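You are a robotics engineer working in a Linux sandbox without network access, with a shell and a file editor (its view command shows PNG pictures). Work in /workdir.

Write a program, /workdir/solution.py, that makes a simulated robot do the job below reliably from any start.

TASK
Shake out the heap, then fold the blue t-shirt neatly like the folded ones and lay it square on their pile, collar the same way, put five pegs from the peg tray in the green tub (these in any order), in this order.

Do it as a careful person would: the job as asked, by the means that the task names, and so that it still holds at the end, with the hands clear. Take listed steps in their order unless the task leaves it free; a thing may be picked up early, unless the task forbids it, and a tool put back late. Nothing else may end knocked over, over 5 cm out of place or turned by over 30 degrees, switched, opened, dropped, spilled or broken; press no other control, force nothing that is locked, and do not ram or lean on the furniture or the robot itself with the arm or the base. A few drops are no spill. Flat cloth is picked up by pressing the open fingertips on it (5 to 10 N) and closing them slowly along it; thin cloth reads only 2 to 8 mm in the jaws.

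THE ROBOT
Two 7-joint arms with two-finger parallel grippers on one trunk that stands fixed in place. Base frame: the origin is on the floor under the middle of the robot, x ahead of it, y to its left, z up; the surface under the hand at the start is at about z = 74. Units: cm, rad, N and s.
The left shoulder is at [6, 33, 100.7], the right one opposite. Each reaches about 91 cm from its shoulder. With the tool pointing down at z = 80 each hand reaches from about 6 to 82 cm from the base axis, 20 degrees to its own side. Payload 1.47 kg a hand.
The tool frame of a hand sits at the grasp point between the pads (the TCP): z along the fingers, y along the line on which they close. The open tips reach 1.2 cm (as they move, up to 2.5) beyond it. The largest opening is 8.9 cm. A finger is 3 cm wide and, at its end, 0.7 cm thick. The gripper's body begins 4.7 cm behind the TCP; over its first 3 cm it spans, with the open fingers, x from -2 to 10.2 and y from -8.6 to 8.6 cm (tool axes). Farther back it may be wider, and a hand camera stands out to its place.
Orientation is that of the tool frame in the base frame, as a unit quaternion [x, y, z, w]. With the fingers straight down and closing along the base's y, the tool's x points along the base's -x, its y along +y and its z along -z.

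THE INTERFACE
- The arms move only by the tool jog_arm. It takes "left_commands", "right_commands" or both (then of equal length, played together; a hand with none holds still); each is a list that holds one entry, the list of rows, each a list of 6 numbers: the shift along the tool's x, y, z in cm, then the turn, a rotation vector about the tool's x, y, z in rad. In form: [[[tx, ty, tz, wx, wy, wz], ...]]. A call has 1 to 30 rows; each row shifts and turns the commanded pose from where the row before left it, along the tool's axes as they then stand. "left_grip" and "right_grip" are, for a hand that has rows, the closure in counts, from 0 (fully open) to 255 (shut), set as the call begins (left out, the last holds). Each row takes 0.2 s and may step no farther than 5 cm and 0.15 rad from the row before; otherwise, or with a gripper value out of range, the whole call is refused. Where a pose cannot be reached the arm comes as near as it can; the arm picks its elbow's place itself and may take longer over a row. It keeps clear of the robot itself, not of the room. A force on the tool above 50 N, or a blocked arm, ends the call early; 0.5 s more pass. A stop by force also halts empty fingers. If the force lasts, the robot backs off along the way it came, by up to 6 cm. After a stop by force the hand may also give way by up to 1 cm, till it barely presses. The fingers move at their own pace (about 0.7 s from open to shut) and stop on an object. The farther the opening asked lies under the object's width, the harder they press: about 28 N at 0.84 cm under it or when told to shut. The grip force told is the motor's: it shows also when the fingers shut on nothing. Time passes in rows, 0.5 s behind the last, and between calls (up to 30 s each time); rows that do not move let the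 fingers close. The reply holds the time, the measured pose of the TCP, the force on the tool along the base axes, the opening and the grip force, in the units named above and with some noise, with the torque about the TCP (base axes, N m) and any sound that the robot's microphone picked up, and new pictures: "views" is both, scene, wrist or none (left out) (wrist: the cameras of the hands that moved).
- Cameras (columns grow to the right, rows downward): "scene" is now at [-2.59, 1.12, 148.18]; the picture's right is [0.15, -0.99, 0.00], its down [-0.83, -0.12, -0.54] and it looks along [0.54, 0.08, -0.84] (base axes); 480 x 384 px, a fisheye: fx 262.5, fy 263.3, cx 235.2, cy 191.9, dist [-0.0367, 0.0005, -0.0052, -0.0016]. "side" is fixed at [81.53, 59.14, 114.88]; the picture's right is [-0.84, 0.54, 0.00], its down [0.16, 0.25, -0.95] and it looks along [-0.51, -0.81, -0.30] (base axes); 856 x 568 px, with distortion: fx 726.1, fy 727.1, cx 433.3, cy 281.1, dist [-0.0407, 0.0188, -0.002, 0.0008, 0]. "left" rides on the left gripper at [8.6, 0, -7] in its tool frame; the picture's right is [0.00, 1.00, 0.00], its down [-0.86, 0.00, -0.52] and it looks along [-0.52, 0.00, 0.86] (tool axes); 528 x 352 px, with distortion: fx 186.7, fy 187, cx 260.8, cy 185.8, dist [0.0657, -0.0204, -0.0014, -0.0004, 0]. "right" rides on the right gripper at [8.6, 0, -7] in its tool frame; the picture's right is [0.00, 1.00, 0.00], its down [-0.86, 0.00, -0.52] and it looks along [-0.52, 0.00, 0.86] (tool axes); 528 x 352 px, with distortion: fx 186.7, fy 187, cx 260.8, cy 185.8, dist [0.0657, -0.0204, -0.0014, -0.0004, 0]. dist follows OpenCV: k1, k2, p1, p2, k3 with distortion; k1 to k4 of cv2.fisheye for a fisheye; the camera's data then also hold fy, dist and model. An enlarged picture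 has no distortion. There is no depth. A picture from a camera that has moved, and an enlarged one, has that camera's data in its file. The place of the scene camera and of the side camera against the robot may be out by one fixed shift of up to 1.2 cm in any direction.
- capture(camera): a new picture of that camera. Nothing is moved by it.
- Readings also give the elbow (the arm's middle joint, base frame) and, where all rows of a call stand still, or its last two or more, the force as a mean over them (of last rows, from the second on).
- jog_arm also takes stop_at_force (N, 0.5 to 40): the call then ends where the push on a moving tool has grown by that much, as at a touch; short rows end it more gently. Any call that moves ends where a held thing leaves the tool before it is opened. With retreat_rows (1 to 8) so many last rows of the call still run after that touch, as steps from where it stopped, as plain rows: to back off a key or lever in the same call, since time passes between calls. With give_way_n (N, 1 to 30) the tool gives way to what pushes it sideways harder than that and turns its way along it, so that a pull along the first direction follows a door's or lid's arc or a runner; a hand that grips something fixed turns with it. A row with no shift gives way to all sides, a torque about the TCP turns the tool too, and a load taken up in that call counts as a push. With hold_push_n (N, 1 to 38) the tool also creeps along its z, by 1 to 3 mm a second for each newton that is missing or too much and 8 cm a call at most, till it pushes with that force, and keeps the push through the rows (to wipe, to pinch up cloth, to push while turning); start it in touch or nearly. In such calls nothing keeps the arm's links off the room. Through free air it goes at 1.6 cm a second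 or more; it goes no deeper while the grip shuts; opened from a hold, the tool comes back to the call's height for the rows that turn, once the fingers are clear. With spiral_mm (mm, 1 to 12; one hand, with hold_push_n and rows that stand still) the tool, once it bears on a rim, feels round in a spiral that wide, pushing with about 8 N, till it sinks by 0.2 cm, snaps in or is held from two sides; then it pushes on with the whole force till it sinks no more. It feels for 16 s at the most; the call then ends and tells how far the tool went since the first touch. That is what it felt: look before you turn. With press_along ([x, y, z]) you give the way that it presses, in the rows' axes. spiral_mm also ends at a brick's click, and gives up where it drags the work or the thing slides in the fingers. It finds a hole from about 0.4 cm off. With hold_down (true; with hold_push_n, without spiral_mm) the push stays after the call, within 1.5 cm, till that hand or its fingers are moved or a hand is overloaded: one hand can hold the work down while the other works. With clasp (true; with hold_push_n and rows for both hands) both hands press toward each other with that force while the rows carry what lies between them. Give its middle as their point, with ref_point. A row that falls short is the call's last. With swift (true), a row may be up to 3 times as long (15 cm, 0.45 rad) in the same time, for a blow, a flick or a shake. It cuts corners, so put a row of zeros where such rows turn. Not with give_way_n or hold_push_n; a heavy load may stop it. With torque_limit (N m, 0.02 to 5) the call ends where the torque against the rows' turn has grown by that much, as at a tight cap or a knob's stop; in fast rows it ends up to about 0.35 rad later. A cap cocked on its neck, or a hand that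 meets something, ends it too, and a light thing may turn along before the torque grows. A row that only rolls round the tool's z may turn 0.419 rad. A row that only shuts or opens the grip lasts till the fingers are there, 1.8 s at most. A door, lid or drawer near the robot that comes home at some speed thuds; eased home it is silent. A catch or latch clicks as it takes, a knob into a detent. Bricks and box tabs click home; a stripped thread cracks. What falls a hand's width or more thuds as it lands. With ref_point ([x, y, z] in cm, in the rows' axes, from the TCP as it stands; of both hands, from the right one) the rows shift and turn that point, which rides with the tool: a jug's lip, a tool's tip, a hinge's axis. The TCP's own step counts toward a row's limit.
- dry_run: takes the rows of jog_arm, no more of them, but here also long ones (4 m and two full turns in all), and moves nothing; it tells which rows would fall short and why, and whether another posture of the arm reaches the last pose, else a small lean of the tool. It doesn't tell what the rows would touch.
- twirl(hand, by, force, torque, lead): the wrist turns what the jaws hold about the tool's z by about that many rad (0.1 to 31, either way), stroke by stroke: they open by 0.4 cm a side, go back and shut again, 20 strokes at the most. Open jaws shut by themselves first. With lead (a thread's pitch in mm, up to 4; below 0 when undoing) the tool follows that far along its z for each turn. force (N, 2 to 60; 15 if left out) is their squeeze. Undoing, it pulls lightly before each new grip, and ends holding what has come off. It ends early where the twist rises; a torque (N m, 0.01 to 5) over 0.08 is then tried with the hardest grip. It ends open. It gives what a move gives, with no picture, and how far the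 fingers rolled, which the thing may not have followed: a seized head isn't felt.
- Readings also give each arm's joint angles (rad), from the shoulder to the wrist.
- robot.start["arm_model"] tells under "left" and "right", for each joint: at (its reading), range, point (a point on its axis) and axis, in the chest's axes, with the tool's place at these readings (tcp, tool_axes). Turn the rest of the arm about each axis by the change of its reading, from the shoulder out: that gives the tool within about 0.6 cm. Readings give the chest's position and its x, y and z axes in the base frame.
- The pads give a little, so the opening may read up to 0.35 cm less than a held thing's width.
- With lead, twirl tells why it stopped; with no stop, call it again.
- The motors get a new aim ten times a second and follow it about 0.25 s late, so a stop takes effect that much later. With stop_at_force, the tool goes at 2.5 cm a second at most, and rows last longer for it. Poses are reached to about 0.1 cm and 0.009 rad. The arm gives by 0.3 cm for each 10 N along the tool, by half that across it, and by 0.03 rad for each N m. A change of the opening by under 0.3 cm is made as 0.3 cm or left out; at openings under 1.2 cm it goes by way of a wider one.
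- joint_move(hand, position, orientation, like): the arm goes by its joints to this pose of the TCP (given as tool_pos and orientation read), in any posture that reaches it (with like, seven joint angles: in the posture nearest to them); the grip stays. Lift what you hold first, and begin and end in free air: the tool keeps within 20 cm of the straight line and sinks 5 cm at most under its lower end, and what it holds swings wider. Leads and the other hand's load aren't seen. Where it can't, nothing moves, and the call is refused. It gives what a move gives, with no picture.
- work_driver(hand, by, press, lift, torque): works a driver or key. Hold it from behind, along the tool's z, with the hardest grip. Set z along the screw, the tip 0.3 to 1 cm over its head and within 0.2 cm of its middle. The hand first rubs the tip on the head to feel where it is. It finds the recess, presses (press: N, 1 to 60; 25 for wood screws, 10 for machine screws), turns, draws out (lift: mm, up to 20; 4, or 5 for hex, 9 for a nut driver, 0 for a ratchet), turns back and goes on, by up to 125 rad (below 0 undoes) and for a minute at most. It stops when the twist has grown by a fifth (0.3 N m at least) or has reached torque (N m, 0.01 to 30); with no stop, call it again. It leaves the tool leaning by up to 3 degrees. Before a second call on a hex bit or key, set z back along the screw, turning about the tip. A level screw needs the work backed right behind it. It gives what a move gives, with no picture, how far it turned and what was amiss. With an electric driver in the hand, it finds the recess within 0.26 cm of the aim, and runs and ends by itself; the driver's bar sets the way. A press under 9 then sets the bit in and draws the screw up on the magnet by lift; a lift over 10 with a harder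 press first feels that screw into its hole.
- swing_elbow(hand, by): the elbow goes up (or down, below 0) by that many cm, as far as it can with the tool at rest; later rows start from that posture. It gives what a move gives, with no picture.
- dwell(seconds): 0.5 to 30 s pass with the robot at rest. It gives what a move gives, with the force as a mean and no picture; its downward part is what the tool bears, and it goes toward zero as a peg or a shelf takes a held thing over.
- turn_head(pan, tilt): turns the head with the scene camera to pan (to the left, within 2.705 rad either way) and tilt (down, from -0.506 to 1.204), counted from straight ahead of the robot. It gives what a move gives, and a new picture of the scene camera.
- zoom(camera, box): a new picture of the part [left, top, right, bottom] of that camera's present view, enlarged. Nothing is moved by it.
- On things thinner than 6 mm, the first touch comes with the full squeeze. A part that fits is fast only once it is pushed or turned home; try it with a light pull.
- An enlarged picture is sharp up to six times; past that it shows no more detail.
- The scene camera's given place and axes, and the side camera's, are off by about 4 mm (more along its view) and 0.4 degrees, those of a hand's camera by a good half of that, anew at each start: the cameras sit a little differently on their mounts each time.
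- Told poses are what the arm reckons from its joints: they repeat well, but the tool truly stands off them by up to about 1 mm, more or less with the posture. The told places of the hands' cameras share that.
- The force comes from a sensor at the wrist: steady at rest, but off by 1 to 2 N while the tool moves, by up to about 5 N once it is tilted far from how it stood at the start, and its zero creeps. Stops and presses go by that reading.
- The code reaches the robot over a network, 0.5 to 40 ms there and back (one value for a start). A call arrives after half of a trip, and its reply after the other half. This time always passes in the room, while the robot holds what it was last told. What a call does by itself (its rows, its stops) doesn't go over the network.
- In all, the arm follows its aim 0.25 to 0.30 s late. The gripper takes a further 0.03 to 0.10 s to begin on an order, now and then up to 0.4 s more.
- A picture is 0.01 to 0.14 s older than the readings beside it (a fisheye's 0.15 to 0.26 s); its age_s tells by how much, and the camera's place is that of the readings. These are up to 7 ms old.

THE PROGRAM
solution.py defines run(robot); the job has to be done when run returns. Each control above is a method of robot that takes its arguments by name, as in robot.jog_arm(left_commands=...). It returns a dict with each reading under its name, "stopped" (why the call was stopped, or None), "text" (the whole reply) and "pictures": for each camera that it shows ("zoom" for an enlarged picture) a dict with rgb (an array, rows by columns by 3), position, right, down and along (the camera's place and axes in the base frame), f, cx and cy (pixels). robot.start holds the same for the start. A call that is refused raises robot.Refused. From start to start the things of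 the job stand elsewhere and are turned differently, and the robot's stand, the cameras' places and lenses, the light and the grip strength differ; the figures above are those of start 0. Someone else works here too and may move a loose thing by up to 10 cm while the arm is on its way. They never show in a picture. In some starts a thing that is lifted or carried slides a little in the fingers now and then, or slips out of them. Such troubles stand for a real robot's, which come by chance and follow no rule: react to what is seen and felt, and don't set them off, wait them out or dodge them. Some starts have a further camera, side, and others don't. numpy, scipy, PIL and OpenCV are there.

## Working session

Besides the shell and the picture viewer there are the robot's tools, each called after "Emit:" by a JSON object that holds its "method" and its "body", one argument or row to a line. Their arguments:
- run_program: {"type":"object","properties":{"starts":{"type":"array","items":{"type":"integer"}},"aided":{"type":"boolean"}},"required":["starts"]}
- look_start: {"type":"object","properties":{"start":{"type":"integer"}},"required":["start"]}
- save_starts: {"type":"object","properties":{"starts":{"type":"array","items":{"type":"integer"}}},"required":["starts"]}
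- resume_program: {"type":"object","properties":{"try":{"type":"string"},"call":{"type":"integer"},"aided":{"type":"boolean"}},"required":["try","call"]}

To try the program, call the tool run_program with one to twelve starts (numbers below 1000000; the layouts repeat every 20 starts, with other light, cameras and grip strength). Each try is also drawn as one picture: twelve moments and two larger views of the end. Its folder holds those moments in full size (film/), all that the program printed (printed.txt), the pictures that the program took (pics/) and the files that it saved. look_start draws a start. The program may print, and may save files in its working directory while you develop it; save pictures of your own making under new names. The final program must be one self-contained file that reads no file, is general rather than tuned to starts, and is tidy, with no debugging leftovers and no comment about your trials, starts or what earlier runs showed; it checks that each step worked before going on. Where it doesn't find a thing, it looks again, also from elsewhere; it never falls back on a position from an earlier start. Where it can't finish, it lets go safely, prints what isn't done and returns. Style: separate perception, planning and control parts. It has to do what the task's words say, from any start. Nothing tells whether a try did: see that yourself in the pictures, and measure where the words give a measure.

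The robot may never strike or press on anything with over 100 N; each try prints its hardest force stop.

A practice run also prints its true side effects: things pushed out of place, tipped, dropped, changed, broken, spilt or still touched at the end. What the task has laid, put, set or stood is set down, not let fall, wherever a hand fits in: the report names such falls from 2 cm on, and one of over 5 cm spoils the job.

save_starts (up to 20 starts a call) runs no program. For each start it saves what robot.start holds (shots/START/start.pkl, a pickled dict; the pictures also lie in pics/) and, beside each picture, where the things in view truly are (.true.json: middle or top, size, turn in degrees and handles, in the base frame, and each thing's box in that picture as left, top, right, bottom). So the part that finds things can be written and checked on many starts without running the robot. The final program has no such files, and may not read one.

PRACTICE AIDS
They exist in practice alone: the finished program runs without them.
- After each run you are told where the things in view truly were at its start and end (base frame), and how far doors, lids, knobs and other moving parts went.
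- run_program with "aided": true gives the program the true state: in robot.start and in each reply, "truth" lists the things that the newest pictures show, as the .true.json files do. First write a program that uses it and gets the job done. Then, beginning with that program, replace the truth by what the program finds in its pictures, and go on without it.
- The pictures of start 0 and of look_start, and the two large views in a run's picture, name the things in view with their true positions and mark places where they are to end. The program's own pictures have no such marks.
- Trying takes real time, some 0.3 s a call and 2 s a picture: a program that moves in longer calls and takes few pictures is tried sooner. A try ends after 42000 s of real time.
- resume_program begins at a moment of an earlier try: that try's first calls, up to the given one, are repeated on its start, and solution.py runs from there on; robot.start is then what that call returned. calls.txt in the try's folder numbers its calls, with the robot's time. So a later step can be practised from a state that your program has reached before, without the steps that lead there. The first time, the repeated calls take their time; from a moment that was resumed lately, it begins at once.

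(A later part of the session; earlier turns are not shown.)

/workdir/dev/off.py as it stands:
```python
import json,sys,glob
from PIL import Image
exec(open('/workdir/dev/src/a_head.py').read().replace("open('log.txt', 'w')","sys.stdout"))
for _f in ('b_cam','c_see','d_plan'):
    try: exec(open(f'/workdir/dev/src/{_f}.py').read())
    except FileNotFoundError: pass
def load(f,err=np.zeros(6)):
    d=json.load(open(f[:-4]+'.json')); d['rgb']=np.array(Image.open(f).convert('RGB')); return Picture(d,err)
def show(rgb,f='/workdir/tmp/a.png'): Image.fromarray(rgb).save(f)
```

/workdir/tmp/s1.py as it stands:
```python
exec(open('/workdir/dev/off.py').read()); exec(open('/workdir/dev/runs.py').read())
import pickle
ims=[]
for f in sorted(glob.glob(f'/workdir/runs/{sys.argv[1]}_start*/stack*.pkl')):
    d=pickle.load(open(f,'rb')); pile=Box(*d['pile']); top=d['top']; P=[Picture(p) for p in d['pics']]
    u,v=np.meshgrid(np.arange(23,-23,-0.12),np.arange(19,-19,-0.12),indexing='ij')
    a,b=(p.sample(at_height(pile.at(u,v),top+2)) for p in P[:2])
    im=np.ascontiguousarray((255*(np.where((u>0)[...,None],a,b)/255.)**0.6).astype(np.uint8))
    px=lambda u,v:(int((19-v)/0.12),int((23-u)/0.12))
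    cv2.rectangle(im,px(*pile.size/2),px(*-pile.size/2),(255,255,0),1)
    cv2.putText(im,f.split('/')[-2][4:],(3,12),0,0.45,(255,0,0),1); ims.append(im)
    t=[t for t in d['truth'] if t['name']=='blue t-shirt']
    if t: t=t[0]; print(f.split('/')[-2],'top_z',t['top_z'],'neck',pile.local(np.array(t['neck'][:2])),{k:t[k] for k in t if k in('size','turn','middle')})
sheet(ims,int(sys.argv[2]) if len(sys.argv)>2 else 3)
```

Emit:
{"method": "run_program", "body": {
  "starts": [109,112,113,115,121,123,126,128,130,134,137,139],
  "aided": true
}}

```text
start 109: the program crashed; ended at 675 s after 310 calls; force stops 0; side effects: ts shirt is still touched; picture: runs/044_start109/film.png
truly, at the start (base frame, cm): blue t-shirt middle [56.3, 15.1, 78.4], its own corners (two of the hem, then the upper outer ends) [[65.8, 16.0, 74.5], [55.3, 13.3, 74.2], [64.3, 27.8, 75.1], [63.3, 9.2, 74.1]], the middle of its top edge [45.4, 18.3, 74.5], 12% lying open; peg middle [39.9, -36.3, 75.3], turned -76.0 degrees; tub top [56.7, -28.7, 74.4], turned -89.0 degrees; peg middle [39.0, -28.3, 75.3], turned -75.0 degrees; peg middle [37.4, -24.6, 75.3], turned -82.0 degrees; peg middle [38.2, -32.6, 75.3], turned -83.0 degrees; peg middle [35.7, -20.9, 75.3], turned -73.0 degrees; peg tray middle [38.2, -28.5, 74.6], turned -78.0 degrees; green tub middle [56.7, -28.7, 77.0], turned -89.0 degrees
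truly, at the end (base frame, cm): blue t-shirt middle [46.9, 15.4, 117.0], its own corners (two of the hem, then the upper outer ends) [[48.7, 0.5, 135.0], [43.4, 13.4, 119.4], [54.0, 13.7, 87.7], [46.4, 26.2, 136.2]], the middle of its top edge [38.6, 22.8, 101.8], 10% lying open; peg middle [39.9, -36.3, 75.3], turned -76.0 degrees; tub top [56.7, -28.7, 74.4], turned -89.0 degrees; peg middle [39.0, -28.3, 75.3], turned -75.0 degrees; peg middle [37.4, -24.6, 75.3], turned -82.0 degrees; peg middle [38.2, -32.6, 75.3], turned -83.0 degrees; peg middle [35.7, -20.9, 75.3], turned -73.0 degrees; white brush gear middle [78.5, -0.1, 167.7], turned -90.0 degrees; white brush gear middle [78.5, -9.4, 167.7], turned -90.0 degrees; white brush gear middle [78.5, 9.2, 167.7], turned -90.0 degrees
Traceback (most recent call last):
  File "solution.py", line 1878, in run
    try: _run(robot)  #DEV
         ~~~~^^^^^^^
  File "solution.py", line 1873, in run
    for reason in job.do():
                  ~~~~~~^^
  File "solution.py", line 1861, in do
    undone = [self.shirt()]
              ~~~~~~~~~~^^
  File "solution.py", line 1835, in shirt
    self.stack(*self.fold(self.spread(drawn_out=at_tray)))
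                          ~~~~~~~~~~~^^^^^^^^^^^^^^^^^^^
  File "solution.py", line 1395, in spread
    self.take_hem(pinch_farthest("left", cloth, self.room, far) if drawn_out else pinch_sideways(cloth, self.room),
    ~~~~~~~~~~~~~^^^^^^^^^^^^^^^^^^^^^^^^^^^^^^^^^^^^^^^^^^^^^^^^^^^^^^^^^^^^^^^^^^^^^^^^^^^^^^^^^^^^^^^^^^^^^^^^^^
  File "solution.py", line 1320, in take_hem
    cloth, held, pinches = self.bring_hem_out()
                           ~~~~~~~~~~~~~~~~~~^^
  File "solution.py", line 1297, in bring_hem_out
    span = self.shake_open(offset)
  File "solution.py", line 1282, in shake_open
    arms.move({hand: arms.shifted(hand, z=6) for hand in SIDE}, at(22, half, TABLE + 40), at(19, half, HANG))
    ~~~~~~~~~^^^^^^^^^^^^^^^^^^^^^^^^^^^^^^^^^^^^^^^^^^^^^^^^^^^^^^^^^^^^^^^^^^^^^^^^^^^^^^^^^^^^^^^^^^^^^^^^
  File "solution.py", line 1021, in move
    row = self._play(self._path(waypoints, hands, step, 0.4 if options.get("swift") else 0.135), hands, options)
  File "solution.py", line 1054, in _play
    stopped = self.call("jog_arm", **arguments)["stopped"]
              ~~~~~~~~~^^^^^^^^^^^^^^^^^^^^^^^^
  File "solution.py", line 909, in call
    if time.time() - _T0 > 12000: raise RuntimeError('DEV time is up')  #DEV
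                                  ^^^^^^^^^^^^^^^^^^^^^^^^^^^^^^^^^^^^
RuntimeError: DEV time is up

start 112: the program ran to its end; ended at 556 s after 304 calls; force stops 0; side effects: none; picture: runs/044_start112/film.png
truly, at the start (base frame, cm): blue t-shirt middle [54.7, 19.7, 78.4], its own corners (two of the hem, then the upper outer ends) [[45.2, 18.8, 74.5], [55.7, 21.5, 74.2], [46.7, 7.0, 75.1], [47.7, 25.6, 74.1]], the middle of its top edge [65.6, 16.5, 74.5], 12% lying open; peg middle [37.8, -31.8, 75.3], turned -101.0 degrees; tub top [56.6, -24.2, 74.4], turned -91.0 degrees; peg middle [38.2, -35.9, 75.3], turned -94.0 degrees; peg middle [39.8, -28.0, 75.3], turned -93.0 degrees; peg middle [39.5, -24.0, 75.3], turned -100.0 degrees; peg middle [39.1, -19.9, 75.3], turned -91.0 degrees; peg tray middle [39.0, -27.9, 74.6], turned -96.0 degrees; green tub middle [56.6, -24.2, 77.0], turned -91.0 degrees
truly, at the end (base frame, cm): blue t-shirt middle [50.2, 62.3, 79.6], its own corners (two of the hem, then the upper outer ends) [[61.9, 63.4, 78.6], [62.3, 50.3, 79.4], [56.9, 67.5, 79.3], [52.0, 63.3, 78.5]], the middle of its top edge [69.4, 62.4, 78.8], 28% lying open; peg middle [56.4, -28.0, 75.2], turned -95.0 degrees; tub top [56.6, -24.2, 74.4], turned -91.0 degrees; peg middle [57.0, -21.5, 75.2], turned -89.0 degrees; peg middle [56.8, -24.1, 75.2], turned -91.0 degrees; peg middle [56.8, -26.5, 75.1], turned -4.0 degrees; peg middle [56.5, -23.1, 76.8], turned -91.0 degrees; peg tray middle [39.0, -27.9, 74.6], turned -96.0 degrees; folded t-shirt middle [52.2, 62.1, 77.4], turned -92.0 degrees; green tub middle [56.6, -24.2, 77.0], turned -91.0 degrees; folded t-shirt middle [53.5, 62.0, 75.4], turned -92.0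 degrees; linen tray middle [52.5, 62.1, 74.6], turned -92.0 degrees

start 113: the program ran to its end; ended at 665 s after 358 calls; force stops 0; side effects: none; picture: runs/044_start113/film.png
truly, at the start (base frame, cm): blue t-shirt middle [54.7, 9.7, 78.4], its own corners (two of the hem, then the upper outer ends) [[45.2, 8.8, 74.5], [55.7, 11.5, 74.2], [46.7, -3.0, 75.1], [47.7, 15.7, 74.1]], the middle of its top edge [65.6, 6.5, 74.5], 12% lying open; peg middle [40.9, -22.3, 75.3], turned 77.0 degrees; tub top [57.7, -32.7, 74.4], turned -94.0 degrees; peg middle [38.1, -29.9, 75.3], turned 78.0 degrees; peg middle [37.7, -38.0, 75.3], turned 80.0 degrees; peg middle [37.9, -34.0, 75.3], turned 71.0 degrees; peg middle [40.7, -26.4, 75.3], turned 70.0 degrees; peg tray middle [38.9, -30.1, 74.6], turned 75.0 degrees; green tub middle [57.7, -32.7, 77.0], turned -94.0 degrees
truly, at the end (base frame, cm): blue t-shirt middle [48.7, 54.3, 79.7], its own corners (two of the hem, then the upper outer ends) [[61.0, 55.7, 78.6], [58.2, 44.1, 80.5], [52.5, 57.6, 79.9], [50.0, 54.1, 78.5]], the middle of its top edge [68.0, 56.1, 78.6], 29% lying open; peg middle [57.5, -35.8, 75.2], turned 90.0 degrees; tub top [57.7, -32.7, 74.4], turned -94.0 degrees; peg middle [57.8, -29.5, 75.2], turned 84.0 degrees; peg middle [57.6, -32.2, 75.2], turned 83.0 degrees; peg middle [57.3, -33.9, 75.2], turned 83.0 degrees; peg middle [57.6, -30.8, 76.5], turned 89.0 degrees; folded t-shirt middle [50.6, 54.1, 77.4], turned -89.0 degrees; peg tray middle [38.9, -30.1, 74.6], turned 75.0 degrees; folded t-shirt middle [51.8, 54.4, 75.4], turned -89.0 degrees; linen tray middle [51.1, 54.1, 74.6], turned -89.0 degrees; green tub middle [57.7, -32.7, 77.0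], turned -94.0 degrees

start 115: the program ran to its end; ended at 555 s after 314 calls; force stops 0; side effects: none; picture: runs/044_start115/film.png
truly, at the start (base frame, cm): blue t-shirt middle [54.7, 19.7, 78.4], its own corners (two of the hem, then the upper outer ends) [[45.2, 18.8, 74.5], [55.7, 21.5, 74.2], [46.7, 7.0, 75.1], [47.7, 25.6, 74.1]], the middle of its top edge [65.6, 16.5, 74.5], 12% lying open; peg middle [36.2, -42.1, 75.3], turned 85.0 degrees; tub top [55.6, -23.4, 74.4], turned -104.0 degrees; peg middle [36.0, -34.0, 75.3], turned 83.0 degrees; peg middle [38.2, -26.2, 75.3], turned 82.0 degrees; peg middle [38.3, -30.3, 75.3], turned 75.0 degrees; peg middle [36.1, -38.0, 75.3], turned 76.0 degrees; peg tray middle [36.8, -34.1, 74.6], turned 80.0 degrees; green tub middle [55.6, -23.4, 77.0], turned -104.0 degrees
truly, at the end (base frame, cm): blue t-shirt middle [52.4, 63.2, 79.7], its own corners (two of the hem, then the upper outer ends) [[66.4, 66.7, 78.7], [63.1, 49.7, 80.1], [58.3, 68.0, 79.9], [54.2, 61.0, 78.5]], the middle of its top edge [71.1, 62.2, 78.6], 28% lying open; peg middle [54.8, -26.8, 75.2], turned 80.0 degrees; tub top [55.6, -23.4, 74.4], turned -104.0 degrees; peg middle [56.7, -19.5, 75.2], turned 65.0 degrees; peg middle [56.1, -23.6, 75.2], turned 75.0 degrees; peg middle [55.0, -24.9, 75.1], turned -13.0 degrees; peg middle [56.2, -21.4, 75.1], turned 160.0 degrees; peg tray middle [36.8, -34.1, 74.6], turned 80.0 degrees; green tub middle [55.6, -23.4, 77.0], turned -104.0 degrees; folded t-shirt middle [53.4, 63.5, 77.4], turned -91.0 degrees; folded t-shirt middle [54.7, 63.6, 75.4], turned -91.0 degrees; linen tray middle [53.8, 63.6, 74.6], turned -91.0 degrees

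start 121: the program ran to its end; ended at 576 s after 315 calls; force stops 0; side effects: none; picture: runs/044_start121/film.png
truly, at the start (base frame, cm): blue t-shirt middle [54.7, 19.7, 78.4], its own corners (two of the hem, then the upper outer ends) [[45.2, 18.8, 74.5], [55.7, 21.5, 74.2], [46.7, 7.0, 75.1], [47.7, 25.6, 74.1]], the middle of its top edge [65.6, 16.5, 74.5], 12% lying open; peg middle [35.5, -28.1, 75.3], turned -92.0 degrees; tub top [55.8, -22.6, 74.4], turned -76.0 degrees; peg middle [34.3, -44.0, 75.3], turned -95.0 degrees; peg middle [36.1, -36.2, 75.3], turned -94.0 degrees; peg middle [34.0, -40.0, 75.3], turned -102.0 degrees; peg middle [35.8, -32.1, 75.3], turned -101.0 degrees; green tub middle [55.8, -22.6, 77.0], turned -76.0 degrees; peg tray middle [35.3, -36.1, 74.6], turned -97.0 degrees
truly, at the end (base frame, cm): blue t-shirt middle [59.9, 61.2, 79.6], its own corners (two of the hem, then the upper outer ends) [[71.5, 62.9, 78.7], [72.0, 48.9, 79.9], [66.1, 65.5, 79.7], [62.0, 60.6, 79.4]], the middle of its top edge [79.0, 61.1, 78.6], 30% lying open; peg middle [56.6, -26.0, 75.2], turned -82.0 degrees; tub top [55.8, -22.6, 74.4], turned -76.0 degrees; peg middle [54.9, -18.1, 75.2], turned -76.0 degrees; peg middle [55.7, -22.2, 75.2], turned -74.0 degrees; peg middle [56.6, -24.0, 75.1], turned 13.0 degrees; peg middle [55.0, -19.8, 75.1], turned -167.0 degrees; peg tray middle [35.3, -36.1, 74.6], turned -97.0 degrees; green tub middle [55.8, -22.6, 77.0], turned -76.0 degrees; folded t-shirt middle [61.0, 61.7, 77.4], turned -89.0 degrees; folded t-shirt middle [62.1, 62.1, 75.4], turned -90.0 degrees; linen tray middle [61.3, 61.8, 74.6], turned -89.0 degrees

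start 123: the program ran to its end; ended at 543 s after 300 calls; force stops 0; side effects: none; picture: runs/044_start123/film.png
truly, at the start (base frame, cm): blue t-shirt middle [54.7, 4.7, 78.4], its own corners (two of the hem, then the upper outer ends) [[45.2, 3.8, 74.5], [55.7, 6.5, 74.2], [46.7, -8.0, 75.1], [47.7, 10.7, 74.1]], the middle of its top edge [65.6, 1.5, 74.5], 12% lying open; peg middle [38.4, -34.8, 75.3], turned 98.0 degrees; tub top [61.3, -34.2, 74.4], turned -84.0 degrees; peg middle [39.5, -42.8, 75.3], turned 99.0 degrees; peg middle [41.2, -46.5, 75.3], turned 108.0 degrees; peg middle [37.8, -39.1, 75.3], turned 106.0 degrees; peg middle [36.7, -31.1, 75.3], turned 105.0 degrees; peg tray middle [38.6, -38.9, 74.6], turned 103.0 degrees; green tub middle [61.3, -34.2, 77.0], turned -84.0 degrees
truly, at the end (base frame, cm): blue t-shirt middle [56.9, 46.7, 79.7], its own corners (two of the hem, then the upper outer ends) [[69.2, 50.0, 78.7], [69.2, 35.1, 80.3], [62.2, 52.0, 79.4], [58.4, 44.0, 78.5]], the middle of its top edge [75.8, 47.7, 78.8], 28% lying open; peg middle [61.7, -37.4, 75.2], turned 96.0 degrees; tub top [61.3, -34.2, 74.4], turned -84.0 degrees; peg middle [61.1, -31.2, 75.2], turned 95.0 degrees; peg middle [61.2, -33.6, 75.2], turned 94.0 degrees; peg middle [61.1, -35.3, 75.2], turned 97.0 degrees; peg middle [61.1, -32.8, 76.8], turned 94.0 degrees; folded t-shirt middle [57.6, 47.0, 77.4], turned -86.0 degrees; peg tray middle [38.6, -38.9, 74.6], turned 103.0 degrees; folded t-shirt middle [58.7, 47.8, 75.4], turned -87.0 degrees; linen tray middle [57.9, 47.2, 74.6], turned -86.0 degrees; green tub middle [61.3, -34.2, 77.0], turned -84.0 degrees

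start 126: the program ran to its end; ended at 628 s after 350 calls; force stops 0; side effects: none; picture: runs/044_start126/film.png
truly, at the start (base frame, cm): blue t-shirt middle [51.3, 5.1, 78.4], its own corners (two of the hem, then the upper outer ends) [[60.8, 6.0, 74.5], [50.3, 3.3, 74.2], [59.3, 17.8, 75.1], [58.3, -0.8, 74.1]], the middle of its top edge [40.4, 8.3, 74.5], 12% lying open; peg middle [33.0, -31.1, 75.3], turned 81.0 degrees; tub top [52.6, -37.7, 74.4], turned -86.0 degrees; peg middle [32.9, -39.2, 75.3], turned 83.0 degrees; peg middle [32.9, -35.2, 75.3], turned 74.0 degrees; peg middle [35.4, -23.4, 75.3], turned 80.0 degrees; peg middle [35.3, -27.5, 75.3], turned 73.0 degrees; green tub middle [52.6, -37.7, 77.0], turned -86.0 degrees; peg tray middle [33.7, -31.2, 74.6], turned 78.0 degrees
truly, at the end (base frame, cm): blue t-shirt middle [47.6, 54.1, 79.8], its own corners (two of the hem, then the upper outer ends) [[59.4, 57.3, 79.0], [55.6, 46.2, 79.4], [53.7, 56.1, 79.7], [48.1, 52.2, 78.5]], the middle of its top edge [65.2, 55.4, 78.6], 28% lying open; peg middle [53.0, -41.0, 75.2], turned 97.0 degrees; tub top [52.6, -37.7, 74.4], turned -86.0 degrees; peg middle [52.4, -33.9, 75.2], turned 91.0 degrees; peg middle [52.6, -37.5, 75.2], turned 93.0 degrees; peg middle [52.7, -39.2, 76.1], turned 92.0 degrees; peg middle [52.4, -35.7, 75.1], turned -178.0 degrees; folded t-shirt middle [48.8, 54.2, 77.4], turned -92.0 degrees; folded t-shirt middle [50.1, 54.2, 75.4], turned -92.0 degrees; green tub middle [52.6, -37.7, 77.0], turned -86.0 degrees; peg tray middle [33.8, -31.2, 74.6], turned 78.0 degrees; linen tray middle [49.2, 54.3, 74.6], turned -92.0 degrees

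start 128: the program ran to its end; ended at 550 s after 310 calls; force stops 0; side effects: none; picture: runs/044_start128/film.png
truly, at the start (base frame, cm): blue t-shirt middle [56.3, 10.2, 78.4], its own corners (two of the hem, then the upper outer ends) [[65.8, 11.1, 74.5], [55.3, 8.3, 74.2], [64.3, 22.8, 75.1], [63.3, 4.2, 74.1]], the middle of its top edge [45.4, 13.3, 74.5], 12% lying open; peg middle [41.1, -33.0, 75.3], turned -88.0 degrees; tub top [59.4, -32.5, 74.4], turned -83.0 degrees; peg middle [40.4, -29.0, 75.3], turned -95.0 degrees; peg middle [39.7, -25.0, 75.3], turned -86.0 degrees; peg middle [40.2, -41.0, 75.3], turned -89.0 degrees; peg middle [39.5, -37.0, 75.3], turned -96.0 degrees; peg tray middle [40.3, -33.0, 74.6], turned -91.0 degrees; green tub middle [59.4, -32.5, 77.0], turned -83.0 degrees
truly, at the end (base frame, cm): blue t-shirt middle [49.0, 58.4, 79.8], its own corners (two of the hem, then the upper outer ends) [[62.2, 58.7, 78.9], [56.2, 46.6, 80.5], [54.6, 61.1, 80.7], [49.8, 56.8, 78.5]], the middle of its top edge [66.3, 58.5, 78.7], 27% lying open; peg middle [59.9, -35.7, 75.2], turned -89.0 degrees; tub top [59.4, -32.5, 74.4], turned -83.0 degrees; peg middle [58.9, -27.9, 75.2], turned -77.0 degrees; peg middle [59.6, -32.0, 75.2], turned -85.0 degrees; peg middle [59.7, -33.7, 75.1], turned 3.0 degrees; peg middle [59.1, -29.8, 75.1], turned -172.0 degrees; folded t-shirt middle [49.7, 58.8, 77.4], turned -95.0 degrees; peg tray middle [40.3, -33.0, 74.6], turned -91.0 degrees; folded t-shirt middle [50.9, 58.2, 75.4], turned -96.0 degrees; linen tray middle [50.0, 58.7, 74.6], turned -95.0 degrees; green tub middle [59.4, -32.5, 77.0], turned -83.0 degrees

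start 130: the program ran to its end; ended at 674 s after 375 calls; force stops 0; side effects: none; picture: runs/044_start130/film.png
truly, at the start (base frame, cm): blue t-shirt middle [49.7, 14.7, 78.4], its own corners (two of the hem, then the upper outer ends) [[40.2, 13.8, 74.5], [50.7, 16.5, 74.2], [41.7, 2.0, 75.1], [42.7, 20.6, 74.1]], the middle of its top edge [60.6, 11.5, 74.5], 12% lying open; peg middle [34.1, -40.5, 75.3], turned -90.0 degrees; tub top [52.4, -30.8, 74.4], turned -91.0 degrees; peg middle [35.2, -32.5, 75.3], turned -89.0 degrees; peg middle [33.4, -36.5, 75.3], turned -97.0 degrees; peg middle [34.5, -28.5, 75.3], turned -96.0 degrees; peg middle [33.9, -24.5, 75.3], turned -87.0 degrees; peg tray middle [34.4, -32.5, 74.6], turned -92.0 degrees; green tub middle [52.4, -30.8, 77.0], turned -91.0 degrees
truly, at the end (base frame, cm): blue t-shirt middle [42.3, 57.0, 79.7], its own corners (two of the hem, then the upper outer ends) [[55.8, 60.2, 78.6], [54.2, 48.6, 80.3], [47.0, 60.1, 80.0], [42.5, 54.8, 78.5]], the middle of its top edge [60.9, 58.4, 78.8], 27% lying open; peg middle [52.1, -34.5, 75.2], turned -96.0 degrees; tub top [52.4, -30.8, 74.4], turned -91.0 degrees; peg middle [52.3, -28.1, 75.2], turned -88.0 degrees; peg middle [52.7, -30.4, 75.2], turned -88.0 degrees; peg middle [52.8, -32.6, 75.2], turned -94.0 degrees; peg middle [52.3, -29.8, 76.8], turned -93.0 degrees; folded t-shirt middle [44.4, 57.4, 77.4], turned -88.0 degrees; green tub middle [52.4, -30.8, 77.0], turned -91.0 degrees; folded t-shirt middle [45.6, 57.8, 75.4], turned -88.0 degrees; peg tray middle [34.4, -32.5, 74.6], turned -92.0 degrees; linen tray middle [44.9, 57.4, 74.6], turned -88.0 degrees

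start 134: the program ran to its end; ended at 547 s after 307 calls; force stops 0; side effects: none; picture: runs/044_start134/film.png
truly, at the start (base frame, cm): blue t-shirt middle [56.3, 15.2, 78.4], its own corners (two of the hem, then the upper outer ends) [[65.8, 16.1, 74.5], [55.3, 13.3, 74.2], [64.3, 27.8, 75.1], [63.3, 9.2, 74.1]], the middle of its top edge [45.4, 18.3, 74.5], 12% lying open; peg middle [35.3, -25.1, 75.3], turned -98.0 degrees; tub top [53.9, -26.2, 74.4], turned -70.0 degrees; peg middle [36.4, -17.1, 75.3], turned -97.0 degrees; peg middle [37.0, -21.1, 75.3], turned -90.0 degrees; peg middle [35.8, -13.1, 75.3], turned -88.0 degrees; peg middle [35.9, -29.1, 75.3], turned -91.0 degrees; green tub middle [53.9, -26.2, 77.0], turned -70.0 degrees; peg tray middle [36.2, -21.1, 74.6], turned -93.0 degrees
truly, at the end (base frame, cm): blue t-shirt middle [56.6, 62.7, 79.6], its own corners (two of the hem, then the upper outer ends) [[68.0, 63.6, 78.6], [66.4, 49.8, 79.8], [62.3, 67.5, 79.9], [59.1, 62.2, 78.5]], the middle of its top edge [75.5, 61.9, 78.6], 28% lying open; peg middle [54.9, -28.8, 75.2], turned -73.0 degrees; tub top [53.9, -26.2, 74.4], turned -70.0 degrees; peg middle [52.9, -23.1, 75.2], turned -68.0 degrees; peg middle [53.9, -25.1, 75.2], turned -71.0 degrees; peg middle [54.8, -27.1, 75.1], turned 21.0 degrees; peg middle [53.4, -24.7, 76.8], turned -70.0 degrees; green tub middle [53.9, -26.2, 77.0], turned -70.0 degrees; peg tray middle [36.2, -21.1, 74.6], turned -93.0 degrees; folded t-shirt middle [58.6, 62.6, 77.4], turned -94.0 degrees; folded t-shirt middle [59.9, 62.3, 75.4], turned -94.0 degrees; linen tray middle [59.0, 62.7, 74.6], turned -94.0 degrees

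start 137: the program crashed; ended at 475 s after 224 calls; force stops 0; side effects: ts shirt is still touched; picture: runs/044_start137/film.png
truly, at the start (base frame, cm): blue t-shirt middle [51.3, 15.1, 78.4], its own corners (two of the hem, then the upper outer ends) [[60.8, 16.0, 74.5], [50.3, 13.3, 74.2], [59.3, 27.8, 75.1], [58.3, 9.2, 74.1]], the middle of its top edge [40.4, 18.3, 74.5], 12% lying open; peg middle [34.7, -27.2, 75.3], turned -81.0 degrees; tub top [54.0, -22.9, 74.4], turned -84.0 degrees; peg middle [32.3, -19.4, 75.3], turned -79.0 degrees; peg middle [34.7, -35.2, 75.3], turned -82.0 degrees; peg middle [33.5, -31.3, 75.3], turned -89.0 degrees; peg middle [33.5, -23.3, 75.3], turned -88.0 degrees; peg tray middle [33.9, -27.3, 74.6], turned -84.0 degrees; green tub middle [54.0, -22.9, 77.0], turned -84.0 degrees
truly, at the end (base frame, cm): blue t-shirt middle [44.2, 16.3, 112.8], its own corners (two of the hem, then the upper outer ends) [[41.1, -4.9, 142.9], [41.8, 38.6, 143.3], [40.5, 40.4, 93.7], [45.1, -11.0, 93.5]], the middle of its top edge [44.7, 15.7, 82.8], 12% lying open; peg middle [34.7, -27.2, 75.3], turned -81.0 degrees; tub top [54.0, -22.9, 74.4], turned -84.0 degrees; peg middle [32.3, -19.4, 75.3], turned -79.0 degrees; peg middle [34.7, -35.2, 75.3], turned -82.0 degrees; peg middle [33.5, -31.3, 75.3], turned -89.0 degrees; peg middle [33.5, -23.3, 75.3], turned -88.0 degrees; white brush gear middle [73.5, -9.4, 167.7], turned -90.0 degrees; white brush gear middle [73.5, -0.1, 167.7], turned -90.0 degrees; white brush gear middle [73.5, 9.2, 167.7], turned -90.0 degrees; short brush middle [75.0, 42.1, 169.0], turned -90.0 degrees; short brush middle [75.0, 32.9, 169.0], turned -90.0 degrees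; short brush middle [75.0, 23.7, 169.0], turned -90.0 degrees
Traceback (most recent call last):
  File "solution.py", line 1878, in run
    try: _run(robot)  #DEV
         ~~~~^^^^^^^
  File "solution.py", line 1873, in run
    for reason in job.do():
                  ~~~~~~^^
  File "solution.py", line 1861, in do
    undone = [self.shirt()]
              ~~~~~~~~~~^^
  File "solution.py", line 1835, in shirt
    self.stack(*self.fold(self.spread(drawn_out=at_tray)))
                          ~~~~~~~~~~~^^^^^^^^^^^^^^^^^^^
  File "solution.py", line 1402, in spread
    half = self.hang_by_hem(lane)
  File "solution.py", line 1350, in hang_by_hem
    arms.tighten(3.6, 1.6, widest=50)
    ~~~~~~~~~~~~^^^^^^^^^^^^^^^^^^^^^
  File "solution.py", line 1118, in tighten
    self.nudge({hand: [side * across * step / 2] for hand, side in SIDE.items()})
    ~~~~~~~~~~^^^^^^^^^^^^^^^^^^^^^^^^^^^^^^^^^^^^^^^^^^^^^^^^^^^^^^^^^^^^^^^^^^^
  File "solution.py", line 1068, in nudge
    stopped = self.call("jog_arm", **options)["stopped"]
              ~~~~~~~~~^^^^^^^^^^^^^^^^^^^^^^
  File "solution.py", line 909, in call
    if time.time() - _T0 > 12000: raise RuntimeError('DEV time is up')  #DEV
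                                  ^^^^^^^^^^^^^^^^^^^^^^^^^^^^^^^^^^^^
RuntimeError: DEV time is up

start 139: the program ran to its end; ended at 550 s after 306 calls; force stops 0; side effects: none; picture: runs/044_start139/film.png
truly, at the start (base frame, cm): blue t-shirt middle [49.7, 14.7, 78.4], its own corners (two of the hem, then the upper outer ends) [[40.2, 13.8, 74.5], [50.7, 16.5, 74.2], [41.7, 2.0, 75.1], [42.7, 20.6, 74.1]], the middle of its top edge [60.6, 11.5, 74.5], 12% lying open; peg middle [31.3, -35.7, 75.3], turned -92.0 degrees; tub top [48.8, -32.5, 74.4], turned -94.0 degrees; peg middle [32.7, -31.7, 75.3], turned -84.0 degrees; peg middle [32.3, -39.7, 75.3], turned -85.0 degrees; peg middle [31.7, -27.7, 75.3], turned -91.0 degrees; peg middle [30.7, -23.8, 75.3], turned -82.0 degrees; green tub middle [48.8, -32.5, 77.0], turned -94.0 degrees; peg tray middle [31.9, -31.7, 74.6], turned -87.0 degrees
truly, at the end (base frame, cm): blue t-shirt middle [44.4, 55.7, 79.7], its own corners (two of the hem, then the upper outer ends) [[57.5, 55.5, 78.6], [55.3, 45.7, 79.2], [50.3, 56.6, 79.7], [42.1, 55.6, 78.5]], the middle of its top edge [62.8, 58.2, 78.6], 28% lying open; peg middle [48.7, -35.9, 75.2], turned -95.0 degrees; tub top [48.8, -32.5, 74.4], turned -94.0 degrees; peg middle [49.5, -28.0, 75.2], turned -96.0 degrees; peg middle [49.2, -32.2, 75.2], turned -92.0 degrees; peg middle [49.1, -34.1, 75.2], turned -93.0 degrees; peg middle [49.0, -29.9, 75.1], turned 176.0 degrees; folded t-shirt middle [45.9, 57.2, 77.4], turned -91.0 degrees; green tub middle [48.8, -32.5, 77.0], turned -94.0 degrees; folded t-shirt middle [47.3, 57.2, 75.4], turned -91.0 degrees; peg tray middle [31.9, -31.7, 74.6], turned -87.0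 degrees; linen tray middle [46.4, 57.2, 74.6], turned -91.0 degrees
```

```bash
cd /workdir; ls; ls tmp | head -80; ls -d */ ; wc -l dev/src/*.py
```

```text
__pycache__
dev
pics
runs
shots
solution.py
start0
tmp
a.png
all0.png
all1.png
b.png
b1.png
b2.png
blank.png
cs.py
ds.py
e.py
e1.py
e2.py
e6.py
e7.py
exp.py
fake_final.py
fake_v0.py
fake_v0.txt
fake_v1.py
fake_v1.txt
fake_v2.py
fake_v2.txt
fake_v3.py
fake_v3.txt
final_v7.py
full.py
h1.py
k1.py
k2.py
k3.py
keys.pkl
laid.pkl
log.txt
matplotlib_free.py
ov.py
res49_head.py
s1.py
s2.py
sol031.py
sol_keep.py
sol_v0.py
sol_v1.py
sol_v2.py
sol_v3.py
solution_v5.py
solution_v6.py
src_pre7
stack192.pkl
stack207.pkl
stack217.pkl
stack261.pkl
stack408.pkl
t1.py
t2.py
t3.py
t4.py
t5.py
tq.py
tq2.py
v1.py
v10.py
v11.py
v2.py
v3.py
v4.py
v5.py
v6.py
v7.py
v8.py
v9.py
w1.py
w10.py
w11.py
w12.py
w13.py
w14.py
w2.py
w3.py
w4.py
w5.pkl
__pycache__/
dev/
pics/
runs/
shots/
start0/
tmp/
  146 dev/src/a_head.py
  121 dev/src/b_cam.py
  321 dev/src/c_see.py
  302 dev/src/d_plan.py
  250 dev/src/e_ctl.py
  739 dev/src/f_job.py
 1879 total
```

Emit:
{"method": "look_start", "body": {
  "start": 209
}}

```text
clock: 0.0
left_tool_pos: [46.19, 1.92, 103.01]
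left_orientation: [0.0, 1.0, 0.001, 0.0]
left_force: [0.0, 0.0, 0.0]
left_wrist_torque: [0.0, 0.0, 0.0]
left_opening: 8.88
left_grasp_force: 0.0
left_joint angles: [0.454, 0.103, 0.218, 1.74, -0.024, 1.302, -2.466]
left_elbow: [12.8, 28.42, 129.29]
right_tool_pos: [41.02, -37.09, 110.12]
right_orientation: [0.0, 1.0, 0.0, 0.0]
right_force: [0.0, 0.0, 0.0]
right_wrist_torque: [0.0, 0.0, 0.0]
right_opening: 8.88
right_grasp_force: 0.1
right_joint angles: [-1.061, -0.586, 0.67, 2.047, 0.351, 1.574, 2.665]
right_elbow: [2.6, -20.31, 127.39]
chest position: [-0.01, -0.01, 100.7]
chest axes: [[1.0, 0.0, 0.0], [0.0, 1.0, 0.0], [0.0, 0.0, 1.0]]
head pan, tilt: [-0.314, 0.703]
pictures: runs/045_start209/pics/000_scene.png, runs/045_start209/pics/000_right.png, runs/045_start209/pics/000_left.png, runs/045_start209/pics/000_side.png
```

```bash
cd /workdir; ls runs | grep ^044; for s in 109 137; do echo == $s; grep -E "laid span|next|TANGLED|FACING|TROUBLE|AMISS|STACK" runs/044_*$s/printed.txt runs/044_*$s/log.txt 2>/dev/null | cut -d: -f2- | cut -c1-170 | head -50; done; python3 tmp/s1.py 044 4
```

```text
044_start109
044_start112
044_start113
044_start115
044_start121
044_start123
044_start126
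044_start128
044_start130
044_start134
044_start137
044_start139
== 109
   laid span 60.23 corners True pinches True hem side None sleeve [True, True]
   FACING 0.0063 truth front False
   STACK scoop 0.0278 [10.1 -1.5] beyond 0.73 height 3.0
AMISS injected
   laid span 42.92 corners False pinches False hem side right sleeve [True, False]
   next right keeper None
   laid span 39.51 corners False pinches False hem side None sleeve [False, False]
   TANGLED
   laid span 44.17 corners False pinches False hem side None sleeve [False, False]
   next left keeper None
== 137
   laid span 41.14 corners False pinches False hem side None sleeve [True, True]
   next left keeper None
   laid span 51.71 corners False pinches False hem side left sleeve [True, True]
   TANGLED
   laid span 43.39 corners False pinches False hem side None sleeve [False, False]
   next right keeper None
   laid span 53.98 corners False pinches False hem side None sleeve [False, False]
   TANGLED
   laid span 59.26 corners False pinches False hem side None sleeve [True, False]
   next left keeper None
   laid span 62.42 corners False pinches False hem side None sleeve [False, False]
   TANGLED
   laid span 65.02 corners False pinches False hem side left sleeve [True, True]
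   next left keeper None
   laid span 55.31 corners True pinches True hem side None sleeve [True, True]
044_start109 top_z 83.1 neck [17.4  0.9] {}
044_start112 top_z 82.2 neck [17.7  0.6] {}
044_start113 top_z 82.0 neck [17.6  1.2] {}
044_start115 top_z 81.7 neck [17.5 -1.3] {}
044_start121 top_z 81.7 neck [17.6 -0.8] {}
044_start123 top_z 82.3 neck [17.8 -0.8] {}
044_start126 top_z 82.7 neck [16.1  1.4] {}
044_start128 top_z 83.4 neck [16.3  1.2] {}
044_start130 top_z 82.0 neck [17.   0.2] {}
044_start134 top_z 82.0 neck [17.   0.3] {}
044_start139 top_z 82.4 neck [17.1  1.8] {}
```

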